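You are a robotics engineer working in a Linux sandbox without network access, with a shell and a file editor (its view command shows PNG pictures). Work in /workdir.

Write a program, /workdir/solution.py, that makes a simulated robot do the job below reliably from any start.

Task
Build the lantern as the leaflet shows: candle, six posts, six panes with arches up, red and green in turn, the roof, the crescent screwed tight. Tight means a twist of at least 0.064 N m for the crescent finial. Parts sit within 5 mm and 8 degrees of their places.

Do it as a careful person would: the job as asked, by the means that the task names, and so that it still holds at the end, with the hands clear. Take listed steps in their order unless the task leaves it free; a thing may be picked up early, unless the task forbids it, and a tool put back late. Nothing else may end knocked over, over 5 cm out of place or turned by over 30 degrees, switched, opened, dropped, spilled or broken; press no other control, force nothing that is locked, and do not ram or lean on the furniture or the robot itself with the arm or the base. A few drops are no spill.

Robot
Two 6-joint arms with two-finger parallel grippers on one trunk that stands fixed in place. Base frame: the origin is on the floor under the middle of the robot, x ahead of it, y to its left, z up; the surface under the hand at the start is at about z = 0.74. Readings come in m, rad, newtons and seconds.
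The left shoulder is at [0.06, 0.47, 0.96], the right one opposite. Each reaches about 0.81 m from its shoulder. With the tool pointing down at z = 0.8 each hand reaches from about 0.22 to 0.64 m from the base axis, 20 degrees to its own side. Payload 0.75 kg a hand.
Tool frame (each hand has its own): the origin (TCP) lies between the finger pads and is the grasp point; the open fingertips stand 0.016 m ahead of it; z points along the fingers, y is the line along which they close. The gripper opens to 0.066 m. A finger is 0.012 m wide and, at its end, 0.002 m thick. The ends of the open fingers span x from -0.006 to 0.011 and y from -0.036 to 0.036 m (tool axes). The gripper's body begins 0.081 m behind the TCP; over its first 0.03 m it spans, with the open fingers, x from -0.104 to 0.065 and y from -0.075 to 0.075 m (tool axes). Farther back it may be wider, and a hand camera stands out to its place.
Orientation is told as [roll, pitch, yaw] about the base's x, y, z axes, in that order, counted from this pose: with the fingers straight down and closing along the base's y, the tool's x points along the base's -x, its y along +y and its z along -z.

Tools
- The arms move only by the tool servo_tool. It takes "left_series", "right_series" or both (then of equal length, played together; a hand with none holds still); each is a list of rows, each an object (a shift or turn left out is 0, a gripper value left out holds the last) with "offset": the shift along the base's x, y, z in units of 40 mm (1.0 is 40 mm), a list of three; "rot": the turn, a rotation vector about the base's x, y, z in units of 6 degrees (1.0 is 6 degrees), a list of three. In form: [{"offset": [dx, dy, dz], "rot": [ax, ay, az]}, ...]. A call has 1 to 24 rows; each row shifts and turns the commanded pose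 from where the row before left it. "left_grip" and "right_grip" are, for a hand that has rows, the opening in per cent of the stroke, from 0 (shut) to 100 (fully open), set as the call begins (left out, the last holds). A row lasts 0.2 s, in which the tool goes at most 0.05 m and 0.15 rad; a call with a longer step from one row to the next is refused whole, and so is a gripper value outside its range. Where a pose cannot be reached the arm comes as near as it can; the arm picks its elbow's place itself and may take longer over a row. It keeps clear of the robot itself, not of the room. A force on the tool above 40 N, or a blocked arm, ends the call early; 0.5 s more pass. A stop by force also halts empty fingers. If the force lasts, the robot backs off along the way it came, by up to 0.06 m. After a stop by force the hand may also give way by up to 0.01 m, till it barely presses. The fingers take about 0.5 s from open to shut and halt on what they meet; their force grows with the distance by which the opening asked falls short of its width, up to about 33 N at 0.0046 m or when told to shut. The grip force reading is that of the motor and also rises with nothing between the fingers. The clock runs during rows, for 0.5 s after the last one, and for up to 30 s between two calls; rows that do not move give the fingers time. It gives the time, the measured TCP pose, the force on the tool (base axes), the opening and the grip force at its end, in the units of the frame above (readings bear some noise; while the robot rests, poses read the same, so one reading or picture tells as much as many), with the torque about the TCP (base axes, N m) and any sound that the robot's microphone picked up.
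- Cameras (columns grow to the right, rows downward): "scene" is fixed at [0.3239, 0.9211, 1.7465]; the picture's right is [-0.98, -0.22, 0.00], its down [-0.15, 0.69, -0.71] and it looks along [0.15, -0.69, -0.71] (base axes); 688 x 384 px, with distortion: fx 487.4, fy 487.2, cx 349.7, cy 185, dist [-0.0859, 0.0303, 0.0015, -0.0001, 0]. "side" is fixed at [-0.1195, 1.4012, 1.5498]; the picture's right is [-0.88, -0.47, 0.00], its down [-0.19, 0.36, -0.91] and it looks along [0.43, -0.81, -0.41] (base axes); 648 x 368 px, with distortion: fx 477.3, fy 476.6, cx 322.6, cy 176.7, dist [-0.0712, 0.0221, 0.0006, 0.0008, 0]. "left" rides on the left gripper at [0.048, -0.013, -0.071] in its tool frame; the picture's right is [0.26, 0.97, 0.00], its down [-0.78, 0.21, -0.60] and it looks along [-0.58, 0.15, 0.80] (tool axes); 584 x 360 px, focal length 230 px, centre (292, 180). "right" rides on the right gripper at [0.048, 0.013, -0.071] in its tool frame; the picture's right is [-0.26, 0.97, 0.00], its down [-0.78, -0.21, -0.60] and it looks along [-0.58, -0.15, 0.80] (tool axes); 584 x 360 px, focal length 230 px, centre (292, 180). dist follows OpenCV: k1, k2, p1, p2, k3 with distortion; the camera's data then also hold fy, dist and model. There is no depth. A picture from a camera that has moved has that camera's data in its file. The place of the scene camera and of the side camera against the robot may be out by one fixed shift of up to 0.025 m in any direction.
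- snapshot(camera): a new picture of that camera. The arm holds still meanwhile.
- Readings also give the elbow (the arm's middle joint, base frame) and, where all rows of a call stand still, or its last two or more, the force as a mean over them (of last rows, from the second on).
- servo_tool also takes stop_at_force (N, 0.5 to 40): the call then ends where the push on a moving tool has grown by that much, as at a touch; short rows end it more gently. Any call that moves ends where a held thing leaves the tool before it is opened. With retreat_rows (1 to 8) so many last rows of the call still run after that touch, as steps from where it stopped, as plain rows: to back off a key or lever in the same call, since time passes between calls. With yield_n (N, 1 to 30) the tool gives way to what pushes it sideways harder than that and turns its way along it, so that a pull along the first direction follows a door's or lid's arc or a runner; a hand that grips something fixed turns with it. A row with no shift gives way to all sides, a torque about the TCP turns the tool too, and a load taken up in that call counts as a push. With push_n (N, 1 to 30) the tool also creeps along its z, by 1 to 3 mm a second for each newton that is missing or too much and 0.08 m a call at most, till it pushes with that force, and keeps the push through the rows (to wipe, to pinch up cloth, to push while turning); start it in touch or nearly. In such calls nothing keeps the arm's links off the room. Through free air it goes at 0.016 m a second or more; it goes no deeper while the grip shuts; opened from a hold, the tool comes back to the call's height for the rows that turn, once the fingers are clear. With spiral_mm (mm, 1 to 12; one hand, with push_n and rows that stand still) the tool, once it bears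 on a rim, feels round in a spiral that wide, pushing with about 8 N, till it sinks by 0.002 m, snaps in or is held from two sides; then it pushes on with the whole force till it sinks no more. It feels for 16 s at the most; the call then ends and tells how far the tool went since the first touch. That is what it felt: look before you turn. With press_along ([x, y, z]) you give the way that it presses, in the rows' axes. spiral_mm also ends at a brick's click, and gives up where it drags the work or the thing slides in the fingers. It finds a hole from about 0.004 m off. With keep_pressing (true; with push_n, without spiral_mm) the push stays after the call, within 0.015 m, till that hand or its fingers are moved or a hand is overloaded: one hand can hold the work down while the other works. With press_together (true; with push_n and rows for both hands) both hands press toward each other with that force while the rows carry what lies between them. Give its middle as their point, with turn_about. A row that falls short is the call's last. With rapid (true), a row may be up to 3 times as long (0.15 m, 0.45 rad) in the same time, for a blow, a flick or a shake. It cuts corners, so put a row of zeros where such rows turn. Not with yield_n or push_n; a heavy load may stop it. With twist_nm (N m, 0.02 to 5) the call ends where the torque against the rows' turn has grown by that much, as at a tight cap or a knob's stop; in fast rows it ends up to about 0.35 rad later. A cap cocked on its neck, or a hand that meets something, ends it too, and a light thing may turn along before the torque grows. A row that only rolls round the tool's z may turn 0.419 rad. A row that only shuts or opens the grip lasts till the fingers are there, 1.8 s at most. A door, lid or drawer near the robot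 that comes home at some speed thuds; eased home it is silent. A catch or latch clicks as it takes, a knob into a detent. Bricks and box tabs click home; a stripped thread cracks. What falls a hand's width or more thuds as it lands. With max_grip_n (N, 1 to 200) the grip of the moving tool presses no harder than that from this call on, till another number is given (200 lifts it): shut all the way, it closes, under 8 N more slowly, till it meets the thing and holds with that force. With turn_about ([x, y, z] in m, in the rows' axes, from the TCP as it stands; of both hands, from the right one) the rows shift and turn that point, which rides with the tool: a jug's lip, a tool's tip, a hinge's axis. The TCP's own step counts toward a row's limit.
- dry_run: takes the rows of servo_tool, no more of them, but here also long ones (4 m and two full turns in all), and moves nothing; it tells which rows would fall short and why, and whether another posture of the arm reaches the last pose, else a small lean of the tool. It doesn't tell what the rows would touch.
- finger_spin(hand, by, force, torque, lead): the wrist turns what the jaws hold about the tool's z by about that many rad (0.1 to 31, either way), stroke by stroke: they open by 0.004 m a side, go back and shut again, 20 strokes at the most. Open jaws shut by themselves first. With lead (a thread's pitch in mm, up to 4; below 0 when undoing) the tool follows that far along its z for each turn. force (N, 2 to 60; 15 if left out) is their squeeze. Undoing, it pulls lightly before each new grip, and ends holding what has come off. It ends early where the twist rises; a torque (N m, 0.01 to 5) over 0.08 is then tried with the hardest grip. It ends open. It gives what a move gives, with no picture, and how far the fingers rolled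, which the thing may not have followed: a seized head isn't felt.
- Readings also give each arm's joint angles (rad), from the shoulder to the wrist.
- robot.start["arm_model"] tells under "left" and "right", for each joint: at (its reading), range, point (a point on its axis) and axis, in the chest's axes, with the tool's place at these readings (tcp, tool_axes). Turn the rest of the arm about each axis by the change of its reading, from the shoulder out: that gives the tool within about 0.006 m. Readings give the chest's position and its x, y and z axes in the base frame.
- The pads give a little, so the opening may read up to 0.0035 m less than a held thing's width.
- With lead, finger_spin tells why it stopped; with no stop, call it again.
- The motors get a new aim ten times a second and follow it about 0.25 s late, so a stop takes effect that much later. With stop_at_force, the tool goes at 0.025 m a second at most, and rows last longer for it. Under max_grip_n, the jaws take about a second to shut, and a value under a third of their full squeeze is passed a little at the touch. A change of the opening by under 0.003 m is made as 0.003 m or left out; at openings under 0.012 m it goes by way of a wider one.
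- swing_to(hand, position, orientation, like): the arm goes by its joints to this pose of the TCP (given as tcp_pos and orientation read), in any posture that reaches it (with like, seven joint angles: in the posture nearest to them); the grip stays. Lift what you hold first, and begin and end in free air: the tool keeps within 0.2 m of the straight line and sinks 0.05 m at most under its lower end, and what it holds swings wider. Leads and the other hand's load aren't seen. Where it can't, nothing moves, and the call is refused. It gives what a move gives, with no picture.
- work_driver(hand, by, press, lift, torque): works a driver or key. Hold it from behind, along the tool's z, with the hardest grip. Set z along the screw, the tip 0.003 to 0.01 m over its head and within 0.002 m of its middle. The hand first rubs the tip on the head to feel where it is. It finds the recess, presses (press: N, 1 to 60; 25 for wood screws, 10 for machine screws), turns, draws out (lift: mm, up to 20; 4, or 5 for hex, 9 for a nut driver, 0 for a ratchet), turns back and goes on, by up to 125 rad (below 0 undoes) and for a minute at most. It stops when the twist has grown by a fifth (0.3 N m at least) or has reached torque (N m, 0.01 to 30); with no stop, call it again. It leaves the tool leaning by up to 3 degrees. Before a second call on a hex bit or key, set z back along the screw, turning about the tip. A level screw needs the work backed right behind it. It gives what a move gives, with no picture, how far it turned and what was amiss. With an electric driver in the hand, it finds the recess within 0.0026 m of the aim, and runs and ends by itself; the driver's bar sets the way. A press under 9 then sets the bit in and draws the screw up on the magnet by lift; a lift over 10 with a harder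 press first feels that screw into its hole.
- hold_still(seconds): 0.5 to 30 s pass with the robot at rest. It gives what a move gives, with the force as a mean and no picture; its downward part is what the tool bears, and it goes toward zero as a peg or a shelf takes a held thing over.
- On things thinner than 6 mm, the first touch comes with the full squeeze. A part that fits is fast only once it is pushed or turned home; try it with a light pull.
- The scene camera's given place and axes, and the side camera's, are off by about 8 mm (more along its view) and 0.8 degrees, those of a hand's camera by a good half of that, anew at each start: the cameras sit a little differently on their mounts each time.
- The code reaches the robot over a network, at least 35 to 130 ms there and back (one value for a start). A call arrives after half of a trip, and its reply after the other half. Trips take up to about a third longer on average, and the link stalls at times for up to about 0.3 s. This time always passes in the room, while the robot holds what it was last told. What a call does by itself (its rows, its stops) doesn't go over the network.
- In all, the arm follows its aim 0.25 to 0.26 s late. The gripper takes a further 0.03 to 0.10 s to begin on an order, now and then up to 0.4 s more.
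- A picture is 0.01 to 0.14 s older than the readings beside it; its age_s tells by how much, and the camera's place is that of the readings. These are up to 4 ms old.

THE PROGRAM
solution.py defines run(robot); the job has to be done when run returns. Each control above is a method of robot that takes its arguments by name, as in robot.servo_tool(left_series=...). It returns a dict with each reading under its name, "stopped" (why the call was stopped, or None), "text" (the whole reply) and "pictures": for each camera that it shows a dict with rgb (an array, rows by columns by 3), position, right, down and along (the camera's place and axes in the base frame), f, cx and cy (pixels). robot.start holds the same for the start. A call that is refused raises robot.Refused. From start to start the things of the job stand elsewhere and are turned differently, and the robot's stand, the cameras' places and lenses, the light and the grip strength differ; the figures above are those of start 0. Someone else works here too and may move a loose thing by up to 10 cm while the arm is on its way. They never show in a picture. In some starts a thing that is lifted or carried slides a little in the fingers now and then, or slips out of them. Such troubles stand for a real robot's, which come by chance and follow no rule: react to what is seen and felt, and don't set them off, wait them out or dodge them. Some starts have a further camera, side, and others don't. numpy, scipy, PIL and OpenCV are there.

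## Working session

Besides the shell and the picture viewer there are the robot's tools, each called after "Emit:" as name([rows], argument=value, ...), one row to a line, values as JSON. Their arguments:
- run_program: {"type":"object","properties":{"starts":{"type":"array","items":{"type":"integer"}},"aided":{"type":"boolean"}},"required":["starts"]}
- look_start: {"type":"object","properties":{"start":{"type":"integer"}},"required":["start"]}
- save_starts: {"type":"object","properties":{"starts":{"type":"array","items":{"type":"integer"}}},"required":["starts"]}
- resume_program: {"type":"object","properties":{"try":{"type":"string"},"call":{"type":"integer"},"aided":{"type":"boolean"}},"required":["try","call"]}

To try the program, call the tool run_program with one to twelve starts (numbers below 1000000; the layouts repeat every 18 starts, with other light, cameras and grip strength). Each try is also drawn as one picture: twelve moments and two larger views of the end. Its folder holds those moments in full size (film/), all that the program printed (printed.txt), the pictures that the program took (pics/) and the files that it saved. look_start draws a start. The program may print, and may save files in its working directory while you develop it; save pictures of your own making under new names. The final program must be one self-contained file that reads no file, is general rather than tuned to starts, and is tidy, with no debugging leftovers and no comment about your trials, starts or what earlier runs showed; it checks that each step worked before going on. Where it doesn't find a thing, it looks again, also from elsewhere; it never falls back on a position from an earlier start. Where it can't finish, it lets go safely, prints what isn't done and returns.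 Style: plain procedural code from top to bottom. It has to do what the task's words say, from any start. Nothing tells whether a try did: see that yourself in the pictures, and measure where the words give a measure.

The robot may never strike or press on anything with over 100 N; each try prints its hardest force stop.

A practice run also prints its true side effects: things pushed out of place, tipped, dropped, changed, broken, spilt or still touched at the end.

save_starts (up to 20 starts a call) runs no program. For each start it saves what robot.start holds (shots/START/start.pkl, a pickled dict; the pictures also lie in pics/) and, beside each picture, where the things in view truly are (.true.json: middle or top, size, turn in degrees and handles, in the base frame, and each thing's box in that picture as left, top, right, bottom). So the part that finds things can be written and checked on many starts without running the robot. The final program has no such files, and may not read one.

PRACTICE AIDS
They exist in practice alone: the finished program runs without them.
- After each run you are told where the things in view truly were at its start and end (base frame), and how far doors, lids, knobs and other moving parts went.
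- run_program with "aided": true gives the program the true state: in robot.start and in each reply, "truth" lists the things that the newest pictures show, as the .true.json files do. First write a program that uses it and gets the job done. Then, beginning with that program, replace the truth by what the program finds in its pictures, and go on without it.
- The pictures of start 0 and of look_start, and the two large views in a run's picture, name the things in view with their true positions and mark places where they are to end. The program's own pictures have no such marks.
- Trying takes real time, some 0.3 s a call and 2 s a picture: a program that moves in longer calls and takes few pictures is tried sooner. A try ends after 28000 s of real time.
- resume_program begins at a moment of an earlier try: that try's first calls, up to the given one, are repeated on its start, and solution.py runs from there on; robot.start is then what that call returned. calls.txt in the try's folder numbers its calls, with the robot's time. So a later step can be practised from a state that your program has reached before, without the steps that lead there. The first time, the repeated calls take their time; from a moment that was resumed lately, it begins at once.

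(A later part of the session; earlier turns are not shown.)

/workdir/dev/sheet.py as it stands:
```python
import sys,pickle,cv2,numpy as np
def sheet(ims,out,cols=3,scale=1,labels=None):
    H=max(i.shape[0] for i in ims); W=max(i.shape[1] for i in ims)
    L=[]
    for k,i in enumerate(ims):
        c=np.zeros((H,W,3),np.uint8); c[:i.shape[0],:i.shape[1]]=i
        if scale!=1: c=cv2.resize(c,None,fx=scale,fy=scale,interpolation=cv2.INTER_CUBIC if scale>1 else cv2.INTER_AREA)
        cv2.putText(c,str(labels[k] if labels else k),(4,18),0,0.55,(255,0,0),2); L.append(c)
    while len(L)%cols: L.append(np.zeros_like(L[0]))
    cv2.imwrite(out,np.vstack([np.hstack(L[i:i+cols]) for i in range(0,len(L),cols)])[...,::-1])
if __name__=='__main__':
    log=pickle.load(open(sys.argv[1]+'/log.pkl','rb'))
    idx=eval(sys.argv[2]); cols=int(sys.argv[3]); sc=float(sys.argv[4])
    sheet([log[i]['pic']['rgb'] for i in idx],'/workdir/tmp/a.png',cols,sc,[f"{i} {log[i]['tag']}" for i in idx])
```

View /workdir/tmp/b.png

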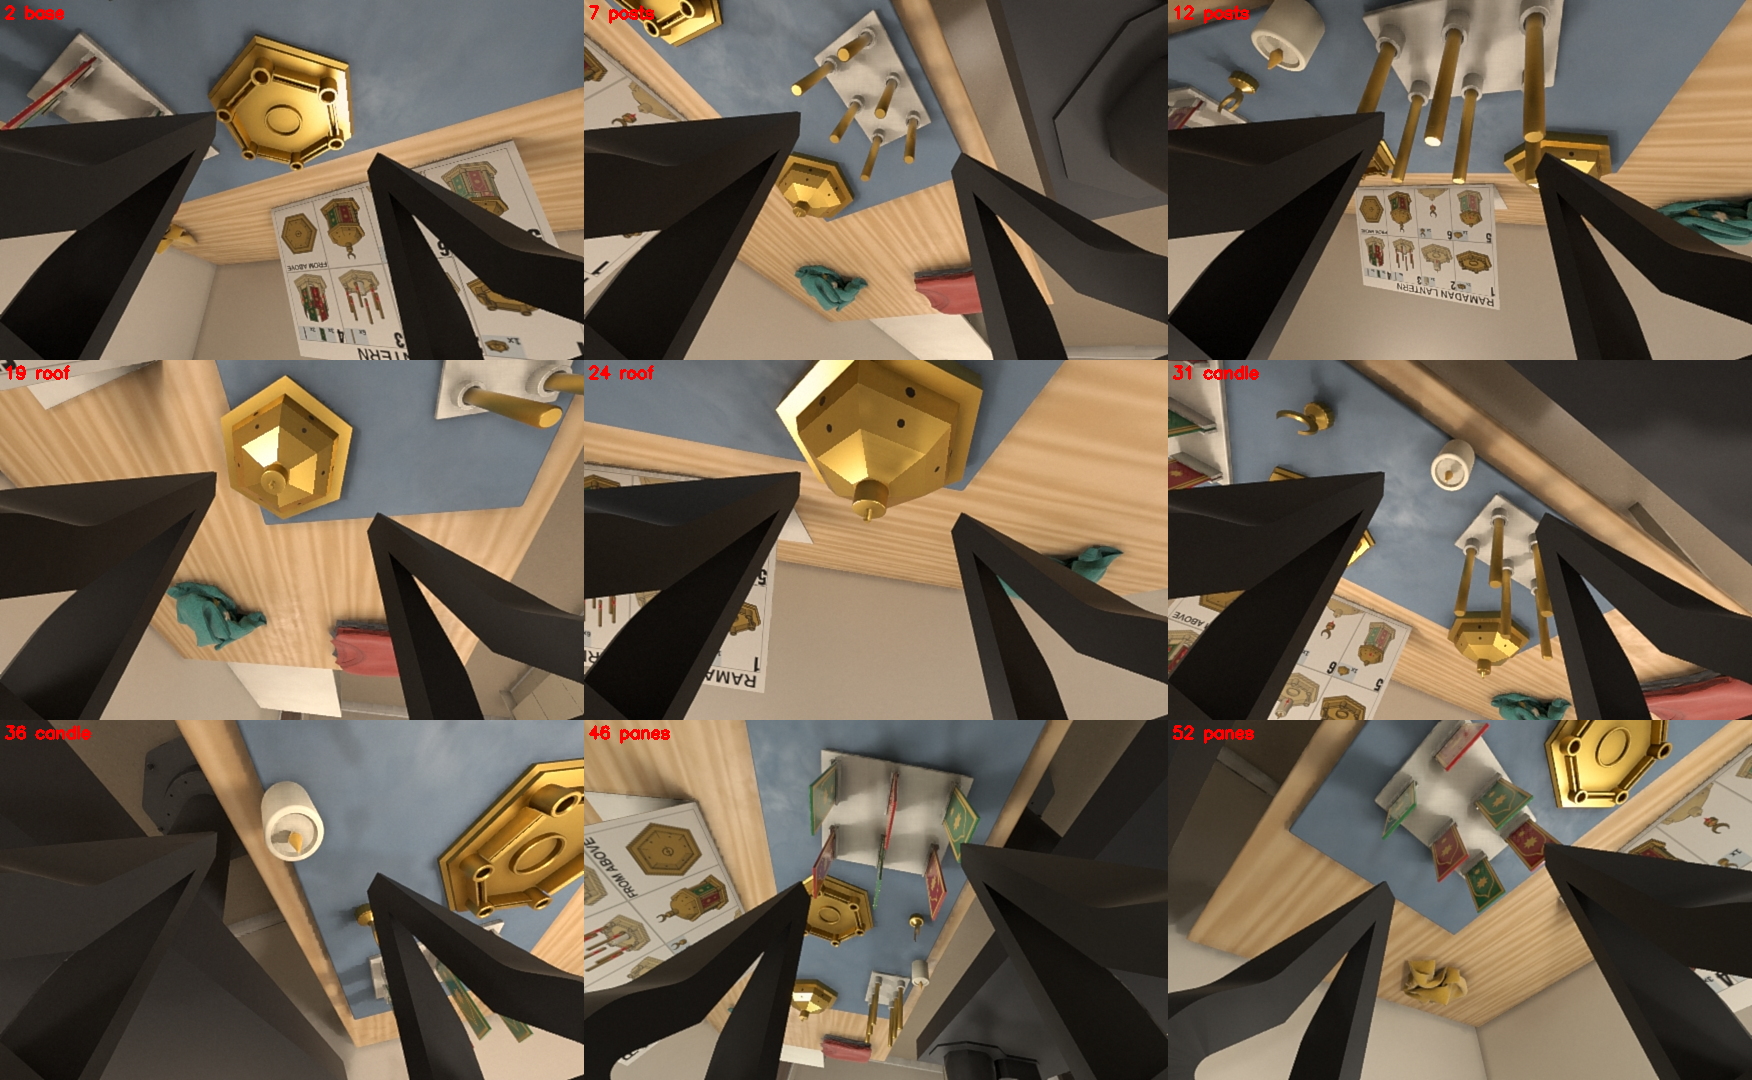

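View /workdir/tmp/a.png

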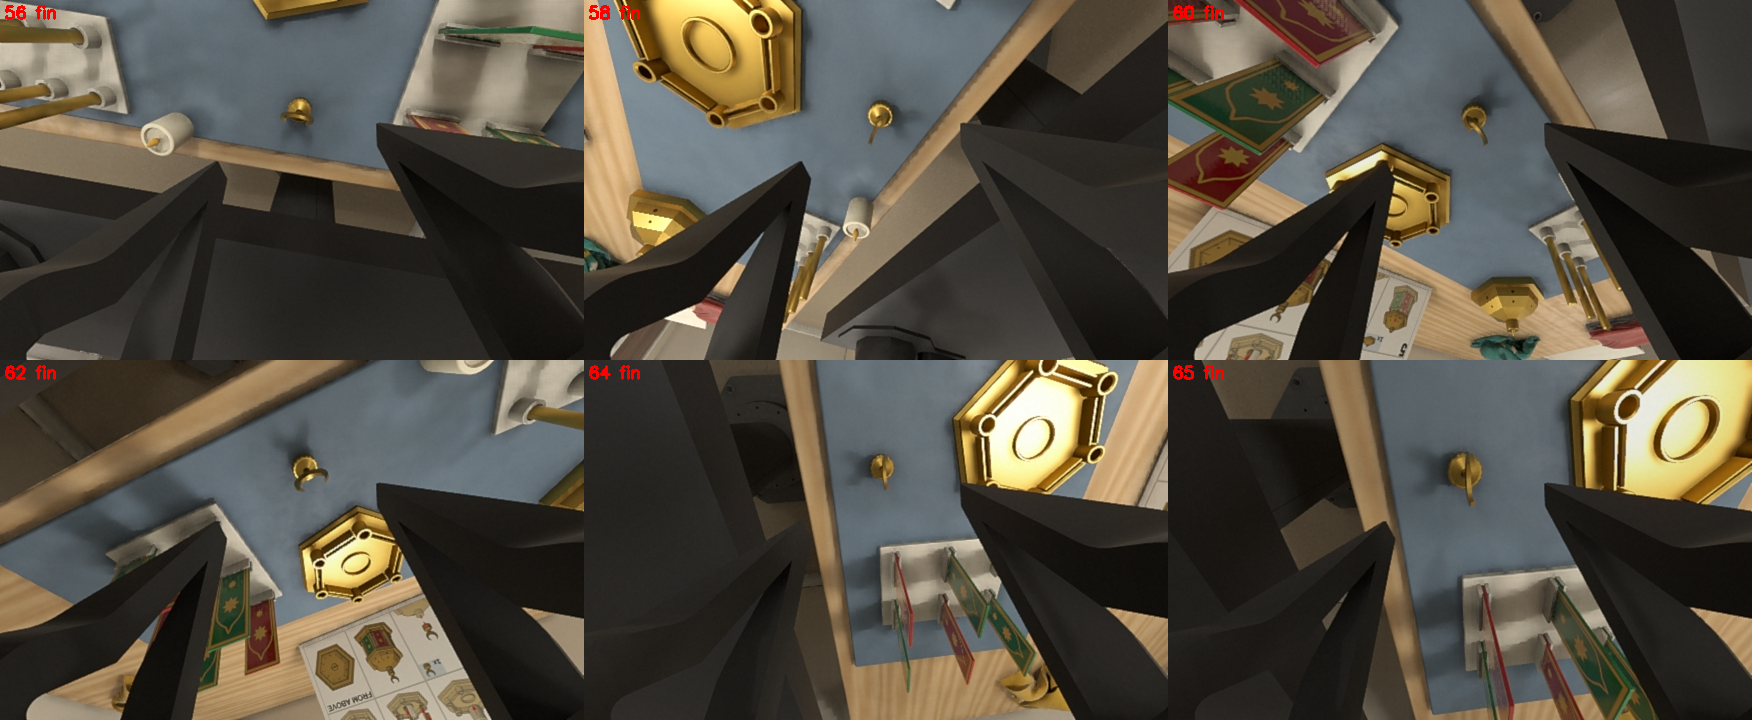

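```bash
cd /workdir; cat dev/t8.py dev/t7.py | head -40; python3 dev/sheet.py runs/005_start5 "list(range(5,17))+list(range(44,56))" 4 0.8
```

```text
from kin import *; import pickle,sys; from plot import plot; from sheet import sheet
from scipy.optimize import least_squares
ims=[[] for _ in range(6)]
for run in ['004_start7','004_start9']:
  D=pickle.load(open(f'/workdir/tmp/{run}.pkl','rb'))
  for h in SH:
    O=[o for o in D if o['h']==h]
    for o in O:
        q=joints(h,o['r']); T,P,A,_=chain(h,q); J=np.c_[np.cross(A,T[:3,3]-P),A]
        o['tau']=J@np.r_[o['r'][h+'_mean force'],o['r'][h+'_moment']]; o['q']=ik(h,read(h,o['r']))[0]
    tau=np.array([o['tau'] for o in O])
    def E(x): return np.array([ik(h,TT(o['cmd'][h][0]+x[:3],o['cmd'][h][1]@rotv(x[3:6])))[0]-o['q'] for o in O])
    s=least_squares(lambda x:(E(x)+tau*x[6:12]).ravel(),np.zeros(12),loss='soft_l1',f_scale=.005); x=s.x; e=E(x)
    print(run,h,'off',(x[:6]*1e3).round(1),'mrad/Nm',(x[6:]*1e3).round(1),'res',((e+tau*x[6:]).std(0)*1e3).round(1),'mean',(e.mean(0)*1e3).round(1))
    for j in range(6): ims[j].append((tau[:,j],e[:,j]*1e3,0))
sheet([plot(c,f'joint {j}: cmd-read vs torque') for j,c in enumerate(ims)],'/workdir/tmp/a.png',3)
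from kin import *; import pickle,sys
from scipy.optimize import least_squares
for run in ['004_start7','004_start9','004_start3']:
  D=pickle.load(open(f'/workdir/tmp/{run}.pkl','rb'))
  for h in SH:
    O=[o for o in D if o['h']==h]
    def res(x):
        out=[]
        for o in O:
            T=read(h,o['r']); C=o['cam']@inv(mount(h)@ex6(x[:6])); out.append(np.r_[T[:3,3]-C[:3,3]-x[6:9],vrot(T[:3,:3]@C[:3,:3].T)-x[9:12]])
        return np.array(out)
    s=least_squares(lambda x:(res(x)*[1,1,1,.1,.1,.1]).ravel(),np.zeros(12)); print(run,h,'tcp-cam',(s.x*1e3).round(2),'sd',(res(s.x).std(0)*1e3).round(2))
    e=np.array([joints(h,o['r'])-ik(h,o['cam']@inv(mount(h)@ex6(s.x[:6])))[0] for o in O])*1e3; print('    q-qcam',e.mean(0).round(2),e.std(0).round(2))
    if run[-1]=='7': M=mount(h)@ex6(s.x[:6]); print(np.round(M,5))
```

View /workdir/tmp/a.png

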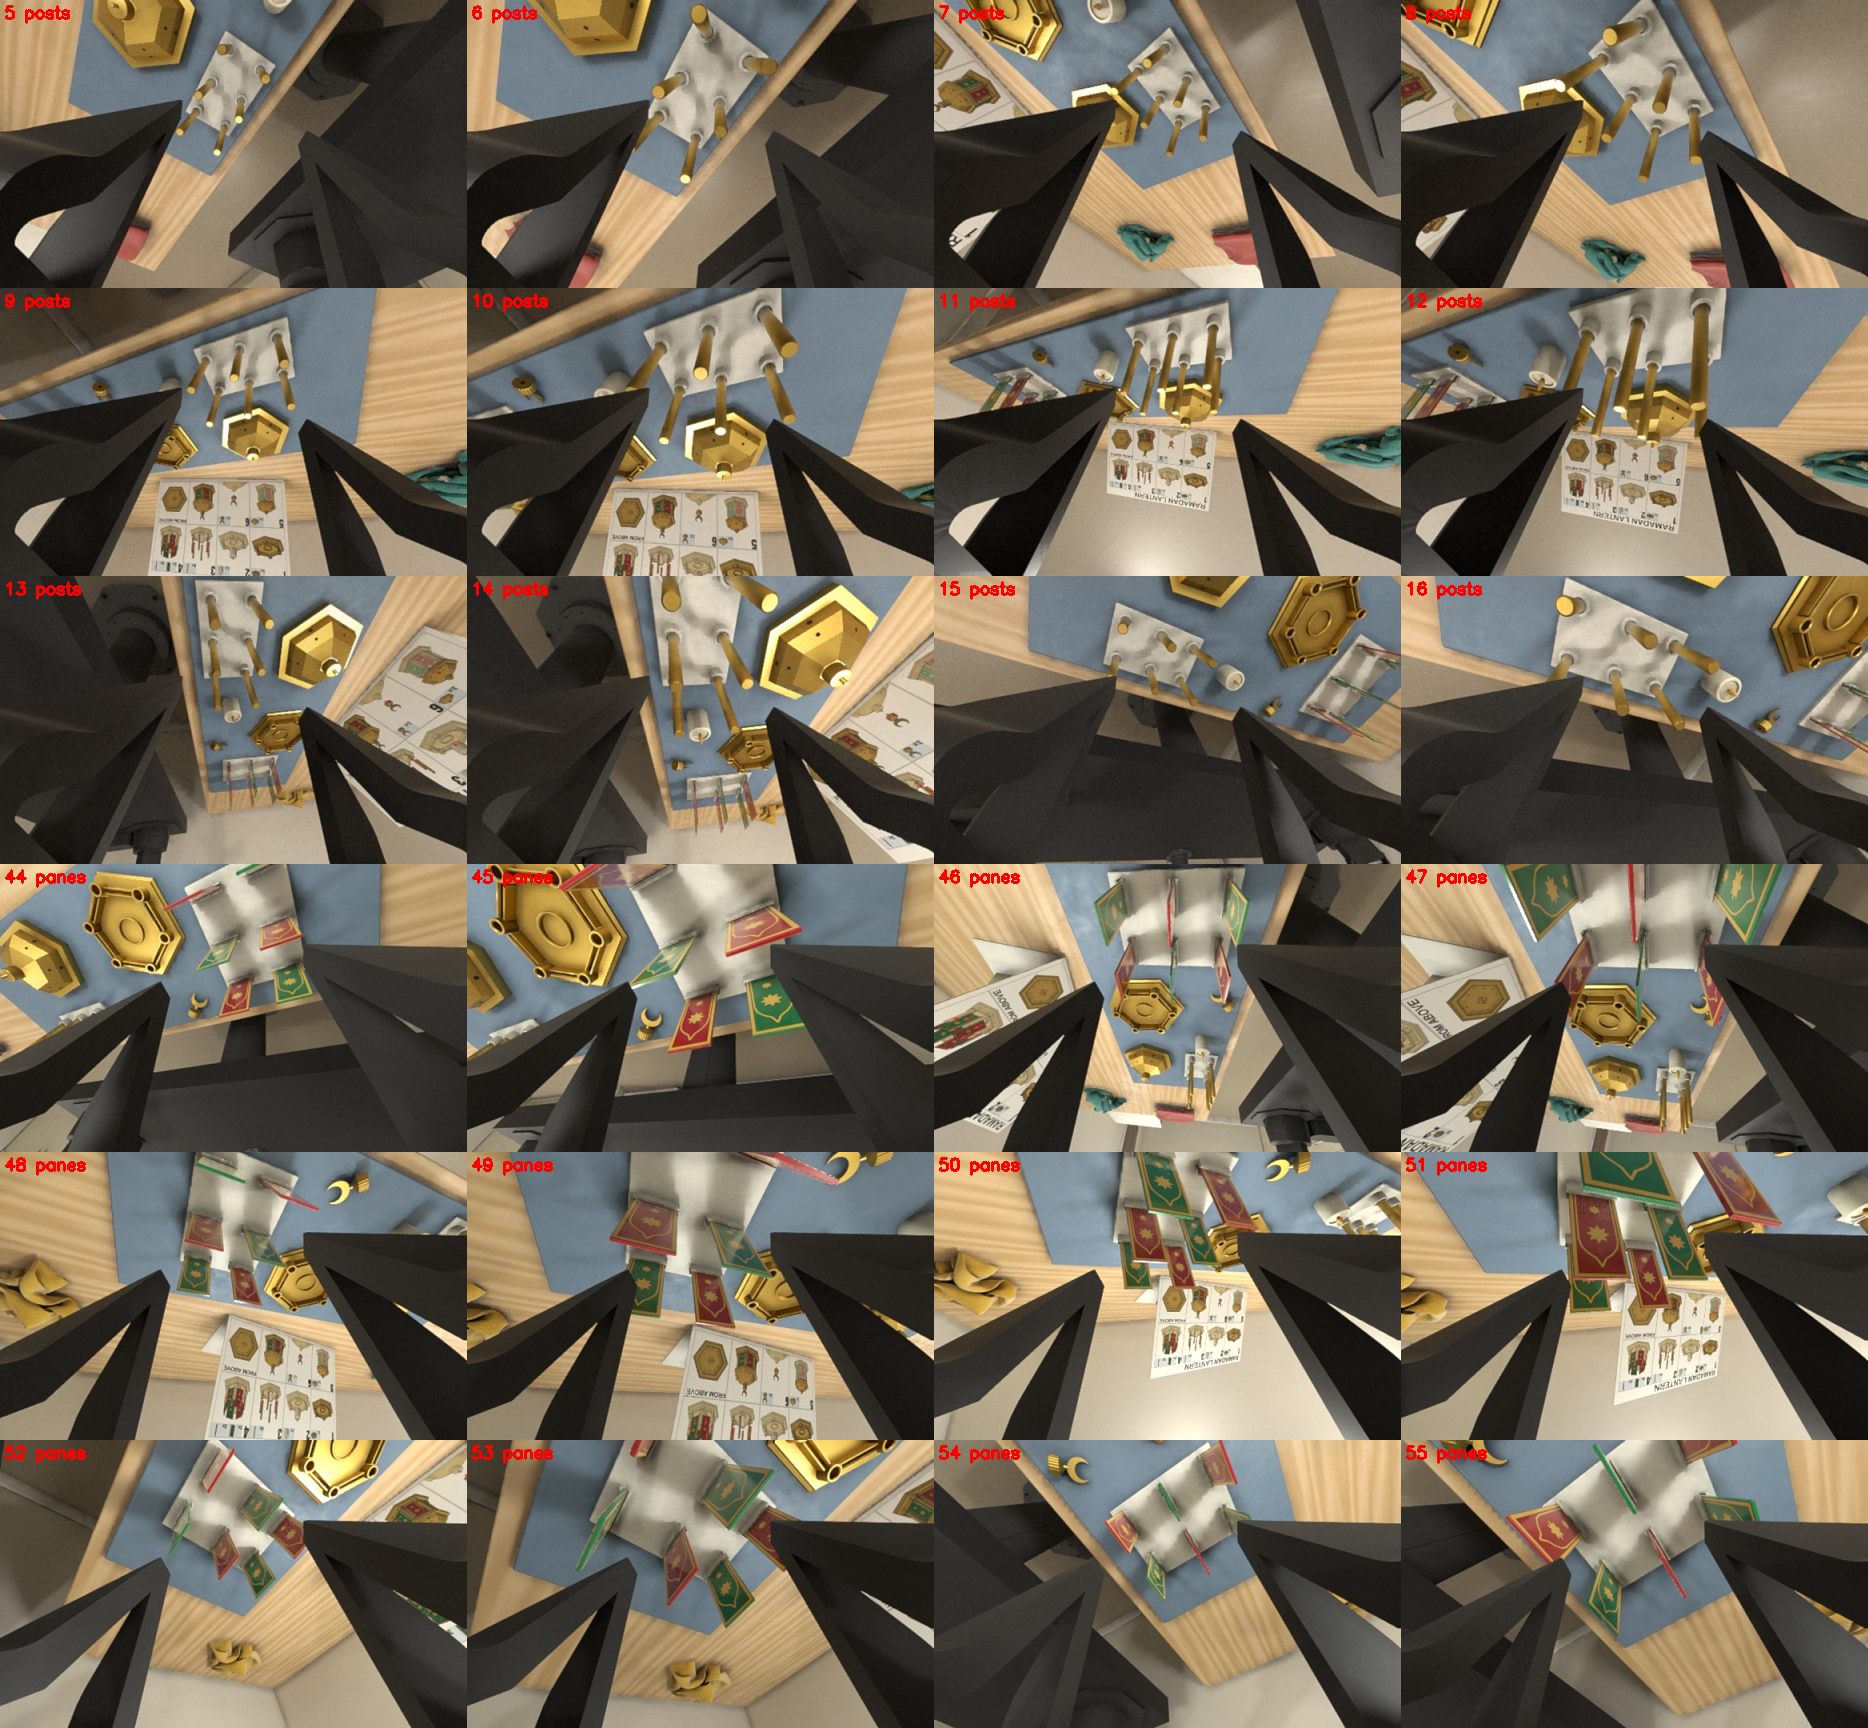

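```bash
cd /workdir; cat > dev/zoom.py <<'E'
import sys,pickle,cv2,numpy as np
from sheet import sheet
# zoom.py run "[(idx,x0,y0),...]" size scale cols
log=pickle.load(open(sys.argv[1]+'/log.pkl','rb')); w=int(sys.argv[3]); s=float(sys.argv[4])
L=eval(sys.argv[2]); sheet([log[i]['pic']['rgb'][y:y+w,x:x+w] for i,x,y in L],'/workdir/tmp/a.png',int(sys.argv[5]),s,[str(l) for l in L])
E
python3 dev/zoom.py runs/005_start5 "[(51,180,20),(45,230,60),(49,160,50),(10,190,0),(14,180,100),(12,160,0)]" 180 3.4 3; cp tmp/a.png tmp/b.png;  python3 dev/sheet.py runs/003_start7 "list(range(len(log)))" 6 0.5
```

```text
(no output)
```

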